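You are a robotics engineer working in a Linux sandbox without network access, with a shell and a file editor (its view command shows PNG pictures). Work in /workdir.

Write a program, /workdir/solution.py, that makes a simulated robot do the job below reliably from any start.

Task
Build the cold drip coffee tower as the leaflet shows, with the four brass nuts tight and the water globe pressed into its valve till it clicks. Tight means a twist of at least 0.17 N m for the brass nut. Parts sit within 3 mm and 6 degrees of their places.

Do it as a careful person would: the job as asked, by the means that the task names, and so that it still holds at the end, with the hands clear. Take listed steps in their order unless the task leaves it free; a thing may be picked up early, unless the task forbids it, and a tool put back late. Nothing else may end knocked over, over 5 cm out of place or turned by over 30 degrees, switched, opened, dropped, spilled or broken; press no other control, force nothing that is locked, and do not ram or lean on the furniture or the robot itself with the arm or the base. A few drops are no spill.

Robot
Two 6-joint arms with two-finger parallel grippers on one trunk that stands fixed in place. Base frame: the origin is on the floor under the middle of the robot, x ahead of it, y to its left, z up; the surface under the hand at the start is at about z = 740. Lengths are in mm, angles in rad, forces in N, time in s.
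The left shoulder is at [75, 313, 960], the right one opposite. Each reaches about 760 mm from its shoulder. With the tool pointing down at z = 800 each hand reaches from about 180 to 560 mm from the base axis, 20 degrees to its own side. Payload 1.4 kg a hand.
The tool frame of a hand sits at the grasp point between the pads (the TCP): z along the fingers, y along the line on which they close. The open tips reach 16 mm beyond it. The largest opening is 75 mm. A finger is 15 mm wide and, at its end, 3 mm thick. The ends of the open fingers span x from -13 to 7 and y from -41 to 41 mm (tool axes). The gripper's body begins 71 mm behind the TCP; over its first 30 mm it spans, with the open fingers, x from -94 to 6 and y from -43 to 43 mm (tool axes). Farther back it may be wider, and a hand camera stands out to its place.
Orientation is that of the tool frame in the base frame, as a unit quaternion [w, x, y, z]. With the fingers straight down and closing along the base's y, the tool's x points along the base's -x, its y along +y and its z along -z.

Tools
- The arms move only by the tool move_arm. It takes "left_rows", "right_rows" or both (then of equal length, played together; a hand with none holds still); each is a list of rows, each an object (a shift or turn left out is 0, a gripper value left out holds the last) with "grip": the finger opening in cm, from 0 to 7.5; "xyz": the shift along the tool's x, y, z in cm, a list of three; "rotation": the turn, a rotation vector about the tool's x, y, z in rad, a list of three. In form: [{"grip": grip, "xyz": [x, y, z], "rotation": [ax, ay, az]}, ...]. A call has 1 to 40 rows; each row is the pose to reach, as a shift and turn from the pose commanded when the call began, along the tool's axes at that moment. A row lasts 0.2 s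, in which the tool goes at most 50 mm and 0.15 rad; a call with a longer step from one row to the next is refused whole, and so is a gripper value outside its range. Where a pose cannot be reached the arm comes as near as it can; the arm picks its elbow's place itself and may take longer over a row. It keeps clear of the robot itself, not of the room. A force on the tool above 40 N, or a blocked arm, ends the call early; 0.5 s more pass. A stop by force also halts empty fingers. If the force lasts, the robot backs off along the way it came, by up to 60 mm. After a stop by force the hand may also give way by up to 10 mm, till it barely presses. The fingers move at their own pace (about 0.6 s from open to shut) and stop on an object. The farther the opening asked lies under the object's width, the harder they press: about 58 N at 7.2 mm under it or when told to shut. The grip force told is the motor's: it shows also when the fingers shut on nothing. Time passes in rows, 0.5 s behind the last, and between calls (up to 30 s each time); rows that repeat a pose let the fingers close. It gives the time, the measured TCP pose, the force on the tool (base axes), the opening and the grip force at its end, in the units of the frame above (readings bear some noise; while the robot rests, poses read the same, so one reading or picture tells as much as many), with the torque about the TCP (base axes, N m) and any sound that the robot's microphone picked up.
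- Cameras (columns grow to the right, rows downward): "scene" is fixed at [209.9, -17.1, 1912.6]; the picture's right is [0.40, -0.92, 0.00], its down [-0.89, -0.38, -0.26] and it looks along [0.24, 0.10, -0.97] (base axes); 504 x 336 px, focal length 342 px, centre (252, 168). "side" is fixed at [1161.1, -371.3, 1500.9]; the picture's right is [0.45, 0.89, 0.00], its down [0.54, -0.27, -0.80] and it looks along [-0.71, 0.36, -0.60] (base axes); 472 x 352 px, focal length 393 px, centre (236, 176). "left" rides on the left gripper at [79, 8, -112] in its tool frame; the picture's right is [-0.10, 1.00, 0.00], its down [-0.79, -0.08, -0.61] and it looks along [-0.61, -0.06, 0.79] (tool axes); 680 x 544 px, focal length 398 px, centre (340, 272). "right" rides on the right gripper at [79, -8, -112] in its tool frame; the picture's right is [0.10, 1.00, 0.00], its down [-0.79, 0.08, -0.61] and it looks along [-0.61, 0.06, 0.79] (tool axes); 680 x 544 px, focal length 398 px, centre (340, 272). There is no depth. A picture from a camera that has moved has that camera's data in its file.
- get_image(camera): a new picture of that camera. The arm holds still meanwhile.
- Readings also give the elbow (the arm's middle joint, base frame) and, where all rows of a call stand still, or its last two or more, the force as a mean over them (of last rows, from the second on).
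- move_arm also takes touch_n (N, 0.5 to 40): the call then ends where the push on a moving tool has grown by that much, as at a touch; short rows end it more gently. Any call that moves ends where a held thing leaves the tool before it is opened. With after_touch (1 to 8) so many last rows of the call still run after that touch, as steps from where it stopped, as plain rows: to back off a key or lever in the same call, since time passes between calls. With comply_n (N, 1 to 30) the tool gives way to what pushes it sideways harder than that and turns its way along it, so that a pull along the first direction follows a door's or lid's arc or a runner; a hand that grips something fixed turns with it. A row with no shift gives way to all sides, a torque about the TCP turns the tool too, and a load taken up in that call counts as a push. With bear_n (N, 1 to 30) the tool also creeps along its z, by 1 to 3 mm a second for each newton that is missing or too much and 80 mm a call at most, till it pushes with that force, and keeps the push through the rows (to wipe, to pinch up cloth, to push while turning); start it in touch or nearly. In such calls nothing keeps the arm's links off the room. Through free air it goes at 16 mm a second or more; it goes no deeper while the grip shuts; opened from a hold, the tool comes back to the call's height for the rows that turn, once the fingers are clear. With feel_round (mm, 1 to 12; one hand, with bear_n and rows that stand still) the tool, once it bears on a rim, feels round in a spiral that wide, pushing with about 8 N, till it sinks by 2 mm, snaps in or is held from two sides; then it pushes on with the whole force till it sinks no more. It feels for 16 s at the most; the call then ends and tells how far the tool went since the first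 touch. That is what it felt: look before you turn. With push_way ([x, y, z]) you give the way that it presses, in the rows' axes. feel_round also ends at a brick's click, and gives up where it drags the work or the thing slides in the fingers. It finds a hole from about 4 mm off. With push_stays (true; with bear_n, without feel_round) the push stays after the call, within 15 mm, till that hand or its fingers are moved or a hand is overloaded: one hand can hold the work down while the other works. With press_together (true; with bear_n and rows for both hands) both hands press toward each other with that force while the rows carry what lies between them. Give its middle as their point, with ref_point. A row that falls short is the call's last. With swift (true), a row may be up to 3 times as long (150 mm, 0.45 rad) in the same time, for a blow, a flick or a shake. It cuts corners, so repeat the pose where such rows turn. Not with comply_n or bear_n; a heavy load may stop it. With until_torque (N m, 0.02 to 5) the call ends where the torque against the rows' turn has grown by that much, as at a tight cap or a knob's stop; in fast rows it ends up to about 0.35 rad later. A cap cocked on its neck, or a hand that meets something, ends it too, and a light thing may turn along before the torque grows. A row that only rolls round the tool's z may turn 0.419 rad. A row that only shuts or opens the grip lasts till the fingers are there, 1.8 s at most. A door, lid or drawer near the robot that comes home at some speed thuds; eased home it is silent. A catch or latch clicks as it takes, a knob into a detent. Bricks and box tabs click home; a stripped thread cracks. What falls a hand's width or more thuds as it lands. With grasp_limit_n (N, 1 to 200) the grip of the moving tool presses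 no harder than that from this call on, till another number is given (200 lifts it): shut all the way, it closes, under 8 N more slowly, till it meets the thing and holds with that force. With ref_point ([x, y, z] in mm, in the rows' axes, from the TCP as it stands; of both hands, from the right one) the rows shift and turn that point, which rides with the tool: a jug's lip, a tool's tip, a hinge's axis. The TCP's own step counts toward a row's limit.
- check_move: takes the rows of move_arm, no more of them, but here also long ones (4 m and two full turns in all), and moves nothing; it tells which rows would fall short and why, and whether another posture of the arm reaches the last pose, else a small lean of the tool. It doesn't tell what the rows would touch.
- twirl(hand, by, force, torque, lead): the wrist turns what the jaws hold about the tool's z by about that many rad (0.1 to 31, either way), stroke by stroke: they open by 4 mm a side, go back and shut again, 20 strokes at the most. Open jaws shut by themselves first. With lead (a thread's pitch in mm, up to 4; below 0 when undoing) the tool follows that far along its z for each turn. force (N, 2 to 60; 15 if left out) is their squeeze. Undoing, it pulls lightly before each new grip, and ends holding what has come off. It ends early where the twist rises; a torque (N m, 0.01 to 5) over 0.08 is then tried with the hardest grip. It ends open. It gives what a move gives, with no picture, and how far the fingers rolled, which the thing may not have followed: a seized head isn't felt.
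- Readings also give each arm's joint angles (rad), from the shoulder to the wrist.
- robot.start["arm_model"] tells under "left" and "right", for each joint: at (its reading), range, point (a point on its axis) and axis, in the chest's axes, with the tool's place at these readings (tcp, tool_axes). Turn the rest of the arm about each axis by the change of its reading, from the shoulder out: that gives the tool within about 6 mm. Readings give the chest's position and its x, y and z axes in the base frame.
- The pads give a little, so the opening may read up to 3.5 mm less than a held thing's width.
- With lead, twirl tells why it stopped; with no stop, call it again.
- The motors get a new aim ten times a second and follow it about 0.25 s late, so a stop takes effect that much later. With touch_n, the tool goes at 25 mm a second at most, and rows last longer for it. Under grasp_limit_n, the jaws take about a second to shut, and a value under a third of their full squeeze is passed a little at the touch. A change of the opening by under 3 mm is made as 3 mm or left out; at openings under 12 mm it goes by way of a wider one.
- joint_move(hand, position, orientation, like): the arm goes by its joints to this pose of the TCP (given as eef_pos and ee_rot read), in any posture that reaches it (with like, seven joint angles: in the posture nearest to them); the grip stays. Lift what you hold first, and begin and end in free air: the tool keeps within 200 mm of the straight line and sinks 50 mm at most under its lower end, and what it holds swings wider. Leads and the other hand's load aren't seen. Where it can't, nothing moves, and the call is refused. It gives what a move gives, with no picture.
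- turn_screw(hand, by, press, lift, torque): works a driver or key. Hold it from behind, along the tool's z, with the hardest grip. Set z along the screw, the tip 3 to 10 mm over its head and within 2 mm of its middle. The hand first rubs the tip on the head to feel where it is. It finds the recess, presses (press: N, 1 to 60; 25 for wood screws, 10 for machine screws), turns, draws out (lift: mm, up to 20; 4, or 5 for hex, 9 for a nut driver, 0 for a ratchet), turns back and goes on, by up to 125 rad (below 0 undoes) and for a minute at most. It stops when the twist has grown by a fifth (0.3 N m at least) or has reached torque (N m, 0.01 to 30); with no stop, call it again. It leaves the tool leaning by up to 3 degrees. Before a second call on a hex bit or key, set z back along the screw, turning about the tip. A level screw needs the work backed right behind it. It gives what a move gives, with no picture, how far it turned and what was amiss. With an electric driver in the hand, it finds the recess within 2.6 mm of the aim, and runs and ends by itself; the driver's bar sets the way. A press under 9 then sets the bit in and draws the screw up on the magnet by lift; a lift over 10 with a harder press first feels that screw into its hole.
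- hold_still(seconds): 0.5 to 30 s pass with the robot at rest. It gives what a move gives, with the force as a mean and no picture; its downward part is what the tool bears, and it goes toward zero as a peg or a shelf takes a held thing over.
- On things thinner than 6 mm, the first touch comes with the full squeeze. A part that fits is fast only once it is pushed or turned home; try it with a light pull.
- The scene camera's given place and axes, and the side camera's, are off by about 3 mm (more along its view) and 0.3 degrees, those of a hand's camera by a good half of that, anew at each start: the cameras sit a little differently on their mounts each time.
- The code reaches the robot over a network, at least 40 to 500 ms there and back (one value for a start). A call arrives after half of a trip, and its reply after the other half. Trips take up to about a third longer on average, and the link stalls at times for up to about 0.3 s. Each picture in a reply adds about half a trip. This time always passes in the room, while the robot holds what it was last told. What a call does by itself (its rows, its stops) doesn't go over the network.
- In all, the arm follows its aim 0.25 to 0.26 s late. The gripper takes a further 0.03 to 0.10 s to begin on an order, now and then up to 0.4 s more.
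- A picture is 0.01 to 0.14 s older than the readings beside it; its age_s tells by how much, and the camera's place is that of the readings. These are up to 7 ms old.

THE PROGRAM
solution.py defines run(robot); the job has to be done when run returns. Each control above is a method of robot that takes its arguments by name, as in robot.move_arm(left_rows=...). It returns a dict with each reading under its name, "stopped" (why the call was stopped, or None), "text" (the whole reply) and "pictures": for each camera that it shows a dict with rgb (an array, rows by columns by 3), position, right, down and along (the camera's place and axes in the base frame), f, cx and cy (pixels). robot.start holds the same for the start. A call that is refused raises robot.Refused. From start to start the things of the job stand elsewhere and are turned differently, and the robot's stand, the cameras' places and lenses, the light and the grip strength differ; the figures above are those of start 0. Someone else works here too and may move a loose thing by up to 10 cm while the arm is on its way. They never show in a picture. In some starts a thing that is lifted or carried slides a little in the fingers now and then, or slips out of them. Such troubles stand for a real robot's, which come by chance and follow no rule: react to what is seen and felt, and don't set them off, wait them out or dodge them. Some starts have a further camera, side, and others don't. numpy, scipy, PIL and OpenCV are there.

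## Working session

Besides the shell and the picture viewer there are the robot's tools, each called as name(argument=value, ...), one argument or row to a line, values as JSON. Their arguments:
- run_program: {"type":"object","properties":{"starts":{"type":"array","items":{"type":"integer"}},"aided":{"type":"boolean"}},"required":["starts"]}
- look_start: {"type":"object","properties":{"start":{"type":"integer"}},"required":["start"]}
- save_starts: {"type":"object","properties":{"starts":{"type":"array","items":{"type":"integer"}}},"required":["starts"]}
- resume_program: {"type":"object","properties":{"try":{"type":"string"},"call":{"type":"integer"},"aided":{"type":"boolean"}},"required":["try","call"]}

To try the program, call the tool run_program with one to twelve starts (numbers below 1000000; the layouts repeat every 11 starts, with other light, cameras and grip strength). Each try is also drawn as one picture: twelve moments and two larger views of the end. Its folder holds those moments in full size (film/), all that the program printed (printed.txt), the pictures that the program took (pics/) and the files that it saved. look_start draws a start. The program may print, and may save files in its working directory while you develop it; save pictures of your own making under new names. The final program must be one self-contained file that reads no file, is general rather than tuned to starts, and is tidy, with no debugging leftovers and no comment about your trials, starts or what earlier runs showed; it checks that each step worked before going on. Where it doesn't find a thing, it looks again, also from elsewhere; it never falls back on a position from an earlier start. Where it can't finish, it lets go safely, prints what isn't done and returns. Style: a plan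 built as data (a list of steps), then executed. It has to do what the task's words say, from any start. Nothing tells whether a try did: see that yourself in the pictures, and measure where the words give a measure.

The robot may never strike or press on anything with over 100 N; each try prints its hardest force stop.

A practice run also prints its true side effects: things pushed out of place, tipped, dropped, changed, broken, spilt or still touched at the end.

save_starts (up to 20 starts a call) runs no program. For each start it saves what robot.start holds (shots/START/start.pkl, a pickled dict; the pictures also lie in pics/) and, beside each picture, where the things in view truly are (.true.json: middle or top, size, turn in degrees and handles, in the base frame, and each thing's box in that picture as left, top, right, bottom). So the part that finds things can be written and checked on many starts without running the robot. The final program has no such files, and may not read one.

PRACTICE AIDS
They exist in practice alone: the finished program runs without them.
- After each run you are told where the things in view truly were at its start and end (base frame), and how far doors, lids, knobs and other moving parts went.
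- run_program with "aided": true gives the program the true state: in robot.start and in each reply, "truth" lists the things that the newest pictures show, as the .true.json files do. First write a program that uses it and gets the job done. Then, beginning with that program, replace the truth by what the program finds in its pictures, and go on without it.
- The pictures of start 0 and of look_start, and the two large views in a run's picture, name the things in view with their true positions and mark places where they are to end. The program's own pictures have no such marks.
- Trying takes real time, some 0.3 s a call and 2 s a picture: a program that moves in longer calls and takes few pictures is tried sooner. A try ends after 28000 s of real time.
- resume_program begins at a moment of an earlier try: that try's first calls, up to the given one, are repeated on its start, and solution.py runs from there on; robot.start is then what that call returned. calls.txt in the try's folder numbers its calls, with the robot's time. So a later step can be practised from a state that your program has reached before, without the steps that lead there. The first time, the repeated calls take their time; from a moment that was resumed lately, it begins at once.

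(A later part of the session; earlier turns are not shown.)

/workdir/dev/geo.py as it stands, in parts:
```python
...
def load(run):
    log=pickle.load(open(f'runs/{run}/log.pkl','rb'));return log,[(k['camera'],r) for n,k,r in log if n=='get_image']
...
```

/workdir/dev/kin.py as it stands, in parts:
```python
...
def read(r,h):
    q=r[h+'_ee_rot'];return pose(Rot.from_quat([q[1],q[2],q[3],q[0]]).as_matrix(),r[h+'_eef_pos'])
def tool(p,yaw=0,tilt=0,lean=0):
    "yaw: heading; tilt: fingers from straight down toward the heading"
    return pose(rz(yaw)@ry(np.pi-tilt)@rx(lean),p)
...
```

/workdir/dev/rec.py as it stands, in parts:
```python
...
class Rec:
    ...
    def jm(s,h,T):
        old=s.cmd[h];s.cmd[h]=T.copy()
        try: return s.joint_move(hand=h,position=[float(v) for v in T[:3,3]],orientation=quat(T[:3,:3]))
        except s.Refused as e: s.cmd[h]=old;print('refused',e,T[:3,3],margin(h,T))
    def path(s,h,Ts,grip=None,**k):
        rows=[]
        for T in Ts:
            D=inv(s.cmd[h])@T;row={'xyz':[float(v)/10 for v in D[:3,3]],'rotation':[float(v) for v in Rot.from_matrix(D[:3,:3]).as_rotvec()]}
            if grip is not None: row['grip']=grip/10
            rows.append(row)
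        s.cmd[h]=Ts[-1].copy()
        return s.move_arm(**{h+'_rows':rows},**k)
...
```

```bash
cd /workdir; mkdir -p src
cat > src/a_geom.py <<'EOF'
"""Builds the cold drip coffee tower.

Every part is known by its shape and is tracked by its edges in the pictures. One Kalman filter
holds the places of the parts together with the errors of the arms and cameras, so each look
also calibrates the hand that took it. PLAN, at the end of the file, lists the leaflet's steps.
Lengths are in mm and angles in rad; a pose is a 4 x 4 matrix.
"""
import itertools

import cv2
import numpy as np
from scipy.spatial import ConvexHull
from scipy.spatial.transform import Rotation

TABLE = 740.0
UP = np.array([0.0, 0.0, 1.0])


class Trouble(Exception):
    """A step did not come out as it should."""


# ---------------------------------------------------------------------------------- geometry

def rx(a):
    c, s = np.cos(a), np.sin(a)
    return np.array([[1, 0, 0], [0, c, -s], [0, s, c]])


def ry(a):
    c, s = np.cos(a), np.sin(a)
    return np.array([[c, 0, s], [0, 1, 0], [-s, 0, c]])


def rz(a):
    c, s = np.cos(a), np.sin(a)
    return np.array([[c, -s, 0], [s, c, 0], [0, 0, 1]])


def pose(R, p):
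    T = np.eye(4)
    T[:3, :3], T[:3, 3] = R, p
    return T


def at(x, y, z, yaw=0.0):
    return pose(rz(yaw), (x, y, z))


def inv(T):
    return pose(T[:3, :3].T, -T[:3, :3].T @ T[:3, 3])


def exp(x):
    """The pose of a shift and a rotation vector."""
    return pose(cv2.Rodrigues(np.array(x[3:], float))[0], x[:3])


def log(T):
    return np.r_[T[:3, 3], Rotation.from_matrix(T[:3, :3]).as_rotvec()]


def adjoint(T):
    """Carries a small shift and turn from the frame T into the frame that T is given in."""
    R, p = T[:3, :3], T[:3, 3]
    return np.block([[R, np.cross(p, R.T).T], [np.zeros((3, 3)), R]])


def apply(T, points):
    return np.asarray(points) @ T[:3, :3].T + T[:3, 3]


def shifted(T, by):
    return pose(T[:3, :3], T[:3, 3] + by)


def unit(v):
    return v / np.maximum(np.linalg.norm(v, axis=-1, keepdims=True), 1e-9)


def wrap(a, period=2 * np.pi):
    return (a + period / 2) % period - period / 2


def yaw_of(T):
    return np.arctan2(T[1, 0] - T[0, 1], T[0, 0] + T[1, 1])


def lean_of(T):
    return np.arccos(np.clip(T[2, 2], -1, 1))


def hand_pose(point, heading, tilt):
    """A hand with level jaws whose fingers lean from straight down towards the heading."""
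    return pose(rz(heading) @ ry(np.pi - tilt), point)


# -------------------------------------------------------------------------------- kinematics

SIDE = {"left": -1.0, "right": 1.0}
JOINT_LOW = np.array([-2.583, -1.536, 0.035, -1.536, 0.035, -2.059])
JOINT_HIGH = np.array([3.019, 2.059, 3.054, 1.536, 3.107, 2.059])
UPPER_ARM, FOREARM, WRIST, HAND = 264.0, np.array([-60.0, 0, 245]), 74.0, np.array([44.0, 0, 166.3])


def shoulder(side):
    return np.array([60.0, -300 * SIDE[side], 960.0])


def frames(side, q):
    """The frames of the six links, each at its joint, and of the tool."""
    s, out = SIDE[side], []
    R, p = np.eye(3), shoulder(side)
    for step, turn in (((0, 0, 0), rz(s * q[0])), ((20, 0, 0), ry(q[1])), ((0, 0, UPPER_ARM), ry(q[2])),
                       (FOREARM, ry(q[3])), ((0, 0, WRIST), rx(s * (q[4] - np.pi / 2))),
                       ((0, 0, 0), rz(s * q[5])), (HAND, np.eye(3))):
        p, R = p + R @ step, R @ turn
        out.append(pose(R, p))
    return out


def forward(side, q):
    return frames(side, q)[-1]


def screws(side, q):
    """How the tool moves with each joint, as columns of shift (at the origin) and turn."""
    s, F = SIDE[side], frames(side, q)
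    axes = np.array([s * F[0][:3, 2], F[1][:3, 1], F[2][:3, 1], F[3][:3, 1], s * F[4][:3, 0], s * F[5][:3, 2]])
    return np.c_[np.cross([T[:3, 3] for T in F[:6]], axes), axes].T


def inverse(side, T):
    """The joints for a tool pose, and the room (rad) that they leave to their limits and to full stretch."""
    s, fore = SIDE[side], np.linalg.norm(FOREARM)
    wrist = T[:3, 3] - T[:3, :3] @ HAND - shoulder(side)
    swing = np.arctan2(wrist[1], wrist[0])
    M = rz(-swing) @ T[:3, :3]
    pitch = wrap(np.arctan2(M[0, 2], M[2, 2]) - 2.1) + 2.1
    out, up = np.hypot(wrist[0], wrist[1]) - 20 - WRIST * np.sin(pitch), wrist[2] - WRIST * np.cos(pitch)
    cosine = (out ** 2 + up ** 2 - UPPER_ARM ** 2 - fore ** 2) / (2 * UPPER_ARM * fore)
    bend = np.arccos(np.clip(cosine, -1, 1))
    q2 = np.arctan2(out, up) - np.arctan2(fore * np.sin(bend), UPPER_ARM + fore * np.cos(bend))
    q3 = bend + np.arctan2(-FOREARM[0], FOREARM[2])
    q = np.array([s * swing, q2, q3, pitch - q2 - q3, np.pi / 2 - s * np.arcsin(np.clip(M[1, 2], -1, 1)),
                  s * np.arctan2(M[1, 0], M[1, 1])])
    return q, min(np.min(q - JOINT_LOW), np.min(JOINT_HIGH - q), 1.2 * (0.99 - cosine))


EOF
cat > src/b_shape.py <<'EOF'
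# ------------------------------------------------------------------------------------ shapes

def circle(r, z, n=36):
    a = np.arange(n) * 2 * np.pi / n
    return np.c_[r * np.cos(a), r * np.sin(a), np.full(n, float(z))]


def rectangle(a, b, z, r=0.0):
    """The corners of an a by b rectangle at height z, rounded with radius r."""
    return np.array([[sx * (a / 2 - r) + r * np.cos(t + k * np.pi / 2), sy * (b / 2 - r) + r * np.sin(t + k * np.pi / 2), z]
                     for k, (sx, sy) in enumerate(((1, 1), (-1, 1), (-1, -1), (1, -1)))
                     for t in (np.linspace(0, np.pi / 2, 5) if r else [0])])


def box(x, y, z):
    return np.array(list(itertools.product(x, y, z)), float)


class Solid:
    """A convex lump: its faces as planes, a ball around it, and points spread over its skin."""

    def __init__(self, corners, opaque=True):
        self.hull, self.opaque = ConvexHull(corners), opaque
        planes = self.hull.equations
        self.planes = planes[np.unique(np.round(planes, 3), axis=0, return_index=True)[1]]
        self.middle = (corners.min(0) + corners.max(0)) / 2
        self.radius = np.linalg.norm(corners - self.middle, axis=1).max()

    def skin(self, spacing):
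        points = [self.hull.points[self.hull.vertices]]
        for corners in self.hull.points[self.hull.simplices]:
            n = int(np.linalg.norm(corners - np.roll(corners, 1, 0), axis=1).max() / spacing * 2) + 1
            points.append(np.array([(i, j, n - i - j) for i in range(n + 1) for j in range(n + 1 - i)]) @ corners / n)
        points = np.vstack(points)
        return points[np.unique(np.round(points / spacing), axis=0, return_index=True)[1]]

    def distance(self, points):
        """A lower bound of each point's distance; negative inside."""
        return (points @ self.planes[:, :3].T + self.planes[:, 3]).max(1)

    def hides(self, eye, points):
        towards = (points - eye) @ self.planes[:, :3].T
        t = -(self.planes[:, :3] @ eye + self.planes[:, 3] + 0.5) / np.where(np.abs(towards) < 1e-9, 1e-9, towards)
        return np.where(towards < 0, t, 0).max(1) < np.where(towards >= 0, t, 1).min(1)


class Shape:
    """Convex solids, and samples along the edges that a camera can find.

    A sample is a point, its edge's direction, the normals of the two faces that meet there, and
    whether the edge is a crease, which shows also where it is not part of the outline.
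    """

    def __init__(self, step=3.0):
        self.step, self.edges, self.solids, self._skin = step, np.zeros((0, 13)), [], None

    def edge(self, a, b, first=UP, second=UP, crease=True):
        n = max(1, round(np.linalg.norm(b - a) / self.step))
        samples = [np.r_[a + (b - a) * (i + 0.5) / n, unit(b - a), first, second, crease] for i in range(n)]
        self.edges = np.vstack([self.edges] + samples)
        return self

    def rim(self, loop, facing=UP):
        """A closed edge that is seen from one side; from all sides if it faces nowhere."""
        for a, b in zip(loop, np.roll(loop, -1, 0)):
            self.edge(a, b, facing, facing)
        return self

    def lump(self, *loops, opaque=True):
        """A solid whose edges are not looked for."""
        self.solids.append(Solid(np.vstack(loops), opaque))
        return self

    def outline(self, *loops, creases=True, where=lambda a, b: True):
        hull = ConvexHull(np.vstack(loops))
        normals = hull.equations[:, :3]
        for i, corners in enumerate(hull.simplices):
            for k, j in enumerate(hull.neighbors[i]):
                a, b = hull.points[np.delete(corners, k)]
                if j > i and normals[i] @ normals[j] < 0.99999 and where(a, b):
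                    self.edge(a, b, normals[i], normals[j], creases and normals[i] @ normals[j] < 0.8)
        return self

    def solid(self, *loops, opaque=True, **options):
        return self.lump(*loops, opaque=opaque).outline(*loops, **options)

    def skin(self):
        if self._skin is None:
            self._skin = np.vstack([solid.skin(9.0) for solid in self.solids])
        return self._skin


def upright_edges(a, b):
    return abs(a[2] - b[2]) > 0.1


EOF
cat > src/d_view.py <<'EOF'
# ---------------------------------------------------------------------------------- pictures

class View:
    """One picture. Poses called X give a shape in the frame of the camera that took it."""

    def __init__(self, picture):
        self.rgb, self.f = picture["rgb"], picture["f"]
        self.centre = np.array([picture["cx"], picture["cy"]]) - 0.5
        self.size = np.array(self.rgb.shape[1::-1])
        self.image = cv2.GaussianBlur(16 * np.sqrt(self.rgb.astype(np.float32) + 8), (0, 0), 0.7)
        gx, gy = cv2.Sobel(self.image, -1, 1, 0) / 8, cv2.Sobel(self.image, -1, 0, 1) / 8
        xx, yy, xy = (gx * gx).sum(2), (gy * gy).sum(2), (gx * gy).sum(2)
        self.grain = np.dstack([xx - yy, 2 * xy]) / (xx + yy + 9)[..., None]
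        self._blurred = {}

    def project(self, points):
        return points[..., :2] / np.maximum(points[..., 2:], 1) * self.f + self.centre

    def inside(self, pixels, border=3):
        return ((pixels > border) & (pixels < self.size - 1 - border)).all(-1)

    def visible(self, shape, X, screens=()):
        """The shape's edge samples that are in sight. Screens are solids with their poses."""
        eye = inv(X)[:3, 3]
        edges = shape.edges
        first, second = (np.sum((edges[:, :3] - eye) * edges[:, k:k + 3], 1) < 1e-9 for k in (6, 9))
        edges = edges[(first ^ second) | ((edges[:, 12] > 0) & (first | second))]
        points = apply(X, edges[:, :3])
        keep = (points[:, 2] > 20) & self.inside(self.project(points))
        edges, points = edges[keep], points[keep]
        for solid, Y in [(solid, X) for solid in shape.solids if solid.opaque] + list(screens):
            rays, middle = unit(points), apply(Y, solid.middle)
            near = middle @ middle - (rays @ middle) ** 2 < solid.radius ** 2
            if near.any():
                back = inv(Y)
                near[near] = solid.hides(back[:3, 3], apply(back, points[near]))
                edges, points = edges[~near], points[~near]
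        return edges

    def trace(self, edges, X):
        """The pixels of edge samples and the directions across them."""
        points = apply(X, edges[:, :3])
        pixels = self.project(points)
        along = self.project(points + 0.1 * edges[:, 3:6] @ X[:3, :3].T) - pixels
        return pixels, unit(along[:, ::-1] * (1, -1))

    def slopes(self, points, directions, X):
        """How far the shape's points move along these picture directions with a shift and turn of X."""
        P = apply(X, points)
        G = (np.c_[directions, -np.sum(directions * P[:, :2], 1) / P[:, 2]] * self.f / P[:, 2:]) @ X[:3, :3]
        return np.c_[G, np.cross(points, G)]

    def scan(self, pixels, across, reach, blur):
        """How well the edges suit the picture at every shift within reach."""
        if (reach, blur) not in self._blurred:
            grain = cv2.GaussianBlur(self.grain, (0, 0), blur) * blur ** 0.5
            self._blurred[reach, blur] = [np.pad(grain[..., k], reach) for k in (0, 1)]
        straight, slant = self._blurred[reach, blur]
        total = np.zeros((2 * reach + 1, 2 * reach + 1), np.float32)
        for (u, v), (a, b) in zip(np.round(pixels).astype(int), across.astype(np.float32)):
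            window = np.s_[v:v + 2 * reach + 1, u:u + 2 * reach + 1]
            total += straight[window] * (a * a - b * b) + slant[window] * (2 * a * b)
        return total / len(pixels)

    def colours(self, pixels, image=None):
        pixels = np.atleast_2d(pixels).astype(np.float32)
        grid = pixels if pixels.ndim == 3 else pixels[None]
        out = cv2.remap(self.image if image is None else image, grid[..., 0], grid[..., 1], cv2.INTER_LINEAR,
                        borderMode=cv2.BORDER_REPLICATE)
        return out if pixels.ndim == 3 else out[0]

    def match(self, pixels, across, reach):
        """For each sample, the way to the likeliest edge across it, and that edge's strength (0 to 1)."""
        steps = np.arange(-reach - 1, reach + 1.1, 0.5)
        line = pixels[:, None] + across[:, None] * steps[:, None]
        along = (across[:, ::-1] * (1, -1))[:, None]
        profile = sum(self.colours(line + k * along) for k in (-1.2, 0, 1.2)) / 3
        slope = np.linalg.norm(profile[:, 2:] - profile[:, :-2], axis=2)
        before, here, after, steps = slope[:, :-2], slope[:, 1:-1], slope[:, 2:], steps[2:-2]
        merit = np.where((here >= before) & (here > after), here / (here + 6), 0) * np.exp(-0.8 * (steps / reach) ** 2)
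        best = np.arange(len(pixels)), merit.argmax(1)
        before, here, after = before[best], here[best], after[best]
        way = steps[best[1]] + 0.25 * (before - after) / np.minimum(before - 2 * here + after, -1e-6)
        found = merit[best] > 0
        return np.where(found, way, 0), np.where(found, here ** 2 / (here ** 2 + 9), 0)

    def refine(self, shape, X, expected, spread, screens, reaches):
        """Fits X to the edges, held back by the covariance of the expected pose."""
        prior = np.linalg.inv(spread)
        for reach in reaches:
            edges = self.visible(shape, X, screens)
            if len(edges) < MIN_SAMPLES:
                return None
            pixels, across = self.trace(edges, X)
            way, strength = self.match(pixels, across, reach)
            found = pixels + across * way[:, None]
            for _ in range(4):
                miss = np.sum((found - self.project(apply(X, edges[:, :3]))) * across, 1)
                J = self.slopes(edges[:, :3], across, X)
                weight = strength / (1 + (miss / (0.35 * reach)) ** 2) ** 2
                info, pull = J.T @ (J * weight[:, None]), J.T @ (weight * miss)
                step = np.linalg.solve(info + prior, pull - prior @ log(inv(expected) @ X))
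                X = X @ exp(step)
        offset = log(inv(expected) @ X)
        return Fit(X, float(np.mean(strength * np.exp(-miss ** 2))), edges[:, :3], info,
                   pull + info @ (offset - step), float(offset @ prior @ offset))

    def search(self, shape, expected, spread, screens):
        """The best fit of a shape around its expected pose, as far out as the covariance allows."""
        edges = self.visible(shape, expected, screens)
        seen = edges if len(edges) >= MIN_SAMPLES else shape.edges
        middle, root = seen[:, :3].mean(0), np.linalg.cholesky(spread)
        if apply(expected, middle)[2] < 20:
            return None
        G = self.slopes(np.array([middle, middle]), np.eye(2), expected)
        across = self.trace(seen, expected)[1]
        warp = np.sqrt(np.mean(np.sum(((self.slopes(seen[:, :3], across, expected) - across @ G) @ root) ** 2, 1)))
        shift = G @ spread @ G.T + 0.25 * np.eye(2)
        drift = np.sqrt(np.linalg.eigvalsh(shift)[1])
        reach, blur = int(np.clip(3.5 * drift + 2, 5, 30)), 1.0 if warp < 1.5 else 2.0
        grid = np.stack(np.meshgrid(*[np.arange(-reach, reach + 1)] * 2), -1)
        gain = spread @ G.T @ np.linalg.inv(shift)
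        rng, starts = np.random.default_rng(0), []
        for k in range(int(np.clip(2 * warp ** 2 + (drift / 5) ** 2, 1, 160))):
            x = root @ rng.normal(size=6) * min(k, 1)
            X = expected @ exp(x)
            sample = self.visible(shape, X, screens)
            if len(sample) < max(MIN_SAMPLES, 0.4 * len(edges)):
                continue
            shifts = grid + G @ x
            merit = self.scan(*self.trace(sample[::len(sample) // 200 + 1], X), reach, blur)
            merit = merit - 0.004 * np.sum(shifts @ np.linalg.inv(shift) * shifts, -1)
            way = grid[np.unravel_index(merit.argmax(), merit.shape)]
            slope = self.slopes(np.array([middle, middle]), np.eye(2), X)
            starts.append((merit.max(), X @ exp(gain @ np.linalg.solve(slope @ gain, way))))
        starts = [X for _, X in sorted(starts, key=lambda start: -start[0])[:4]]
        fits = [self.refine(shape, X, expected, spread, screens, (6, 4, 3, 2, 2) if warp > 1 else (3, 2, 2))
                for X in starts]
        return max(filter(None, fits), key=lambda fit: fit.score - 0.004 * fit.surprise, default=None)


MIN_SAMPLES = 14


class Fit:
    """A shape found in a picture: its pose, the share of its edges that matched, and what that tells."""

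    def __init__(self, X, score, points, info, pull, surprise):
        self.X, self.score, self.points, self.info, self.pull, self.surprise = X, score, points, info, pull, surprise


EOF
cat > src/e_world.py <<'EOF'
# -------------------------------------------------------------------- what is where: the filter

class Belief:
    """An error-state Kalman filter over everything whose pose is uncertain."""

    def __init__(self):
        self.P, self.members = np.zeros((0, 0)), []

    def enrol(self, member, sigma):
        n = len(self.P)
        self.P = np.pad(self.P, (0, len(sigma)))
        self.members.append(member)
        span = slice(n, n + len(sigma))
        self.reset(span, np.diag(np.square(sigma)))
        return span

    def reset(self, span, covariance):
        self.P[span, :] = self.P[:, span] = 0
        self.P[span, span] = covariance

    def loosen(self, span, sigma):
        self.P[span, span] += np.diag(np.square(sigma))

    def update(self, H, info, pull, floor):
        """Takes in a measurement of H x given in information form; floor is its least covariance."""
        spread = H @ self.P @ H.T + floor
        gain = self.P @ H.T @ np.linalg.inv(np.eye(len(H)) + info @ spread)
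        change = gain @ pull
        self.P = self.P - gain @ info @ H @ self.P
        self.P = (self.P + self.P.T) / 2
        for member in self.members:
            member.correct(change[member.span])


class Body:
    """A rigid thing, posed in the frame of what carries it (None: the room)."""

    def __init__(self, belief, name, shape, carrier, T, sigma):
        self.belief, self.name, self.shape, self.carrier, self.T = belief, name, shape, carrier, T
        self.span = belief.enrol(self, sigma)

    def pose(self):
        return self.carrier.pose() @ self.T if self.carrier else self.T

    def jacobian(self):
        H = self.carrier.jacobian() if self.carrier else np.zeros((6, len(self.belief.P)))
        H[:, self.span] += adjoint(self.pose())
        return H

    def correct(self, change):
        self.T = self.T @ exp(change)

    def put(self, carrier, T, sigma, axes=np.eye(4)):
        """Hands the body to a carrier. Sigma is meant in a frame that is given in the body's own."""
        self.carrier, self.T = carrier, T
        self.belief.reset(self.span, adjoint(axes) @ np.diag(np.square(sigma)) @ adjoint(axes).T)

    def loosen(self, shift, turn):
        """Allows for the body having slid and turned on its support."""
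        self.belief.loosen(self.span, (shift, shift, 0, 0, 0, turn))

    def rides_on(self, other):
        return self is other or (isinstance(self.carrier, Body) and self.carrier.rides_on(other)) or self.carrier is other


class ArmModel:
    """Where an arm truly is for its readings: joint offsets, play, sag, and the seat of its shoulder."""

    OFFSET = np.array([0.015, 0.015, 0.02, 0.06, 0.04, 0.025])
    PLAY = np.array([0.0015, 0.0015, 0.002, 0.003, 0.003, 0.004])
    SAG = np.array([0.0, 0.006, 0.008, 0.012, 0.012, 0.0])
    SEAT = np.array([14.0, 10.0, 8.0, 0.006, 0.006, 0.001])

    def __init__(self, belief, side):
        self.belief, self.side, self.errors = belief, side, np.zeros(24)
        self.span = belief.enrol(self, np.r_[self.OFFSET, self.PLAY, self.SAG, self.SEAT])
        self.q = None

    def correct(self, change):
        self.errors += change

    def moved_to(self, q):
        """New readings; what was learnt about the play fades with the way that the joints have gone."""
        if self.q is not None:
            keep = np.exp(-np.abs(q - self.q) / 0.25 - np.linalg.norm(q - self.q) / 0.8)
            play, P = slice(self.span.start + 6, self.span.start + 12), self.belief.P
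            self.errors[6:12] *= keep
            P[play, :] *= keep[:, None]
            P[:, play] *= keep
            self.belief.loosen(play, self.PLAY * np.sqrt(1 - keep ** 2))
        self.q = q

    def levers(self, q):
        """The lever of the hand's weight about each joint, in units of 300 mm."""
        S, hand = screws(self.side, q), apply(forward(self.side, q), -0.5 * HAND)
        return -(S[:3].T + np.cross(S[3:].T, hand))[:, 2] / 300

    def joint_errors(self, q):
        return self.errors[:6] + self.errors[6:12] + self.errors[12:18] * self.levers(q)

    def seat(self):
        T = pose(np.eye(3), shoulder(self.side))
        return T @ exp(self.errors[18:]) @ inv(T)

    def frames(self, q=None):
        q = self.q if q is None else q
        seat = self.seat()
        return [seat @ T for T in frames(self.side, q + self.joint_errors(q))]

    def pose(self, q=None):
        return self.frames(q)[-1]

    def jacobian(self):
        S = adjoint(self.seat()) @ screws(self.side, self.q + self.joint_errors(self.q))
        H = np.zeros((6, len(self.belief.P)))
        H[:, self.span] = np.c_[S, S, S * self.levers(self.q), adjoint(self.seat() @ pose(np.eye(3), shoulder(self.side)))]
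        return H

    def solve(self, T):
        """The readings at which the tool is truly at T, and the room that is left there."""
        q, room = inverse(self.side, inv(self.seat()) @ T)
        reading = q - self.joint_errors(q)
        return reading, min(room, inverse(self.side, forward(self.side, reading))[1])


def observe(view, camera, body, screens, least=None):
    """Looks for a body in a view and, if it is found, lets the filter learn from it."""
    belief, W = body.belief, body.pose()
    expected = inv(camera.pose()) @ W
    H = adjoint(inv(W)) @ (body.jacobian() - camera.jacobian())
    floor = np.diag(np.square([0.12, 0.12, 0.12, 0.001, 0.001, 0.001]))
    fit = view.search(body.shape, expected, H @ belief.P @ H.T + floor, screens)
    if fit is None or fit.score < (least or body.shape.least) or fit.surprise > 40:
        return False, fit
    middle = fit.points.mean(0)
    ray, size = middle - inv(fit.X)[:3, 3], np.sqrt(np.linalg.eigvalsh(np.cov(fit.points.T))[1])
    depth = np.r_[ray * np.linalg.norm(ray) / view.f * 0.15 / size, 0, 0, 0]
    share = min(1.0, 60 / len(fit.points))
    belief.update(H, fit.info * share, fit.pull * share, floor + np.outer(depth, depth))
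    return True, fit


EOF
cat > src/c_parts.py <<'EOF'
# ------------------------------------------------------------------------------------- parts

CORNERS = [np.array([x, y, 0.0]) for x in (70, -70) for y in (45, -45)]


def base_shape():
    shape = Shape().solid(rectangle(174, 124, 0, 5.75), rectangle(174, 124, 24, 5.75))
    shape.outline(circle(45.15, 24), circle(45.15, 30.25)).rim(circle(40.05, 24))
    for corner in CORNERS:
        shape.rim(rectangle(11.1, 11.1, 23.5) + corner)
    shape.least = .45
    return shape


def shelf_shape():
    shape = Shape().solid(rectangle(170, 120, 0, 6), rectangle(170, 120, 12, 6)).rim(circle(22.1, 12))
    for corner in CORNERS:
        shape.rim(rectangle(14.75, 14.75, 12) + corner)
    shape.least = .45
    return shape


def mount(side):
    """Where a hand's camera sits in the tool frame."""
    s = SIDE[side]
    axes = np.array([[0.098 * s, 0.995, 0], [-0.787, 0.077 * s, -0.612], [-0.609, 0.06 * s, 0.791]]).T
    return pose(Rotation.from_matrix(axes).as_matrix(), (79, -7.6 * s, -112))


EOF
cat > dev/build.py <<'EOF'
#!/usr/bin/env python3
"build.py [tail.py]: src/*.py -> dev/core.py ; solution.py = core + dev tail, or the final file"
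import glob,sys
src=''.join(open(f).read() for f in sorted(glob.glob('/workdir/src/*.py')))
open('/workdir/dev/core.py','w').write(src)
if len(sys.argv)>1:
    tail='' if sys.argv[1]=='final' else '\n\n'+''.join(open(f).read() for f in sys.argv[1:])
    open('/workdir/solution.py','w').write(src.rstrip()+'\n'+tail)
EOF
chmod +x dev/build.py; dev/build.py
cat > dev/an.py <<'EOF'
from core import *
import pickle,json,glob,time
np.set_printoptions(precision=3,suppress=True,linewidth=170)
def cam_pose(p): return pose(Rotation.from_matrix(np.array([p['right'],p['down'],p['along']]).T).as_matrix(),p['position'])
def pic(f):
    p=json.load(open(f[:-3]+'json'));p['rgb']=np.ascontiguousarray(cv2.imread(f)[:,:,::-1]);return p
def truth(tr,name,j=0,z=740):
    t=[t for t in tr if t['name']==name][j];return at(*t['centre'][:2],z,np.radians(t['yaw']))
def start_truth(s):
    T={}
    for f in sorted(glob.glob(f'/workdir/shots/{s%11}/pics/*.true.json'))[::-1]:
        for t in json.load(open(f))['things']: T.setdefault((t['name'],tuple(t['centre'])),t)
    return list(T.values())
def draw(view,items,sc=2,im=None,screens=(),col=(255,0,255)):
    im=cv2.resize(view.rgb[:,:,::-1],None,fx=sc,fy=sc,interpolation=cv2.INTER_CUBIC) if im is None else im
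    for sh,X in items:
        for u in view.trace(view.visible(sh,X,screens),X)[0]: cv2.circle(im,tuple(np.round(((u+.5)*sc-.5)*16).astype(int)),12,col,-1,cv2.LINE_AA,4)
    return im
def sheet(ims,cols,out='/workdir/v/a.png'):
    H=max(i.shape[0] for i in ims);W=max(i.shape[1] for i in ims)
    ims=[cv2.copyMakeBorder(i,0,H-i.shape[0],0,W-i.shape[1],0) for i in ims]
    while len(ims)%cols: ims.append(ims[0]*0)
    cv2.imwrite(out,np.vstack([np.hstack(ims[i:i+cols]) for i in range(0,len(ims),cols)]))
def rectify(view,X,box,ppm=6,origin=(0,0,0),axes=((1,0,0),(0,1,0)),grid=0):
    xs=np.arange(box[0],box[1],1/ppm);ys=np.arange(box[3],box[2],-1/ppm);G=np.stack(np.meshgrid(xs,ys),-1).reshape(-1,2)
    M=view.project(apply(X,G@np.array(axes,float)+origin)).reshape(len(ys),len(xs),2).astype(np.float32)
    im=cv2.remap(np.ascontiguousarray(view.rgb[:,:,::-1]),M[...,0],M[...,1],cv2.INTER_CUBIC)
    if grid:
        for y in range(int(np.ceil(box[2]/grid))*grid,box[3],grid):
            r=int((box[3]-y)*ppm);im[r:r+1,::6]=(0,0,255);cv2.putText(im,str(y),(0,r),0,.4,(0,0,255))
        for x in range(int(np.ceil(box[0]/grid))*grid,box[1],grid): im[::6,int((x-box[0])*ppm)]=(0,0,255)
    return im
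def edge_score(v,sh,X,screens=()):
    e=v.visible(sh,X,screens)
    if len(e)==0: return 0,0
    d,w=v.match(*v.trace(e,X),2);return np.sum(w*np.exp(-d*d/(2*.6**2))),len(e)
def tune(make,p,views,keys=None,steps=(1,.5,.25,.1),sig=(3,3,.3,.003,.003,.05)):
    "views: [view, X, screens]"
    exp0=[e[1].copy() for e in views]
    def tot(p):
        sh=make(**p);a=np.sum([edge_score(v,sh,X,sc) for v,X,sc in views],0);return a[0]/a[1]
    for st in steps:
      for rep in range(2):
        sh=make(**p)
        if sig is not None:
          for e,X0 in zip(views,exp0):
            f=e[0].refine(sh,e[1],X0,np.diag(np.square(sig)),e[2],(4,3,2))
            if f: e[1]=f.X
        b=tot(p)
        for key in keys or p:
            for sg in(1,-1):
                while True:
                    q=dict(p);q[key]+=sg*st;c=tot(q)
                    if c<=b: break
                    p,b=q,c
    print(round(b,3),{k:round(v,2) for k,v in p.items()},flush=True)
    return p
EOF
cat > dev/t.py <<'EOF'
import sys;sys.path.insert(0,'dev')
from an import *
B,S=base_shape(),shelf_shape();h='left'
blk=Solid(box((-200,200),(8,200),(40,60)))
for s in (0,6,7):
    bel=Belief();arm=ArmModel(bel,h);cam=Body(bel,'cam',None,arm,mount(h),[1.2]*3+[.003]*3);tr=start_truth(s)
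    bodies=[Body(bel,n,sh,None,truth(tr,n,j),[3,3,.2,.001,.001,.02]) for n,j,sh in(('stone tower base',0,B),('tower shelf',0,S),('tower shelf',1,S))]
    E=[];t0=time.time();sc=[]
    for f in sorted(glob.glob(f'runs/007_start{s}/pics/*_left.png'))[1:45]:
        p=pic(f);v=View(p);arm.moved_to(inverse(h,cam_pose(p)@inv(mount(h)))[0]);T0=arm.pose()
        for b in bodies:
            X=inv(cam.pose())@b.pose();u=v.project(X[:3,3])
            if 120<u[0]<560 and 30<u[1]<230:
                ok,fit=observe(v,cam,b,[(blk,np.eye(4))]);sc.append((ok,fit.score if fit else 0,fit.surprise if fit else 0))
        E.append(log(inv(T0)@arm.pose())*[1,1,1,57,57,57])
    E=np.array(E);sc=np.array(sc);print(s,time.time()-t0,'ok',sc[:,0].mean(),'score',np.percentile(sc[:,1],[0,10,50]),'surprise',np.percentile(sc[:,2],[50,90,100]))
    print(np.linalg.norm(E[:,:3],axis=1).round(1));print('rms',E[10:].std(0));print(arm.errors.reshape(4,6));print(log(inv(mount(h))@cam.T))
EOF
python3 dev/t.py
```

```text
0 2.4580838680267334 ok 1.0 score [0.529 0.728 0.803] surprise [1.521 5.273 8.461]
[5.6 0.4 0.9 1.9 0.7 0.6 0.6 1.2 0.8 1.7 1.6 0.9 2.4 1.4 0.4 1.8 0.5 1.2 2.  1.8 1.2 0.3 0.3 1.6 0.8 0.2 0.9 0.6 1.5 0.6 0.8 1.2 0.6 0.7 0.8 0.4 0.1 1.  0.4 1.8 1.4 0.5
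 0.4 0.4]
rms [0.521 0.897 0.355 0.127 0.077 0.124]
[[-0.01  -0.003  0.008  0.002 -0.044  0.021]
 [-0.001 -0.    -0.    -0.    -0.001 -0.001]
 [ 0.     0.005  0.001  0.005  0.011  0.   ]
 [ 1.857  4.758  1.02   0.002 -0.009  0.   ]]
[-0.561 -0.031 -1.264  0.    -0.    -0.   ]
6 2.5814404487609863 ok 1.0 score [0.456 0.652 0.744] surprise [2.311 4.735 7.067]
[7.8 1.9 0.8 1.8 0.8 2.2 1.7 1.2 1.5 0.3 0.9 0.6 1.3 0.4 0.6 1.7 1.3 0.2 0.4 0.3 1.1 0.5 0.3 0.8 1.7 0.6 1.4 2.  1.1 0.9 1.  1.4 1.3 1.  1.  0.6 1.  1.  1.2 0.6 0.7 1.
 0.7 0.5]
rms [0.522 0.744 0.389 0.142 0.089 0.107]
[[ 0.009  0.005  0.001  0.108  0.02   0.002]
 [ 0.     0.     0.     0.    -0.001 -0.001]
 [ 0.     0.003 -0.002  0.01   0.012  0.   ]
 [24.638 -0.907 -2.145 -0.001 -0.003 -0.   ]]
[-1.595  0.554  1.999 -0.    -0.002  0.   ]
7 2.4614546298980713 ok 1.0 score [0.457 0.731 0.818] surprise [1.355 3.318 6.82 ]
[5.5 3.1 1.2 2.  0.3 0.7 0.6 0.8 0.9 0.9 0.4 0.7 0.5 0.4 1.1 2.  1.  1.  0.6 0.7 0.3 0.8 0.3 1.6 0.4 0.7 0.7 0.3 0.8 1.2 1.2 0.4 0.8 0.3 0.2 1.2 0.3 1.  0.5 0.5 0.5 1.2
 0.8 0.5]
rms [0.451 0.564 0.375 0.096 0.065 0.109]
[[-0.001  0.004 -0.    -0.041 -0.006  0.015]
 [-0.001 -0.    -0.     0.     0.     0.   ]
 [ 0.     0.006 -0.001  0.006  0.006  0.   ]
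 [-9.602  1.072  2.579 -0.001 -0.01   0.   ]]
[ 0.256 -0.387 -1.716 -0.002  0.002  0.001]
```

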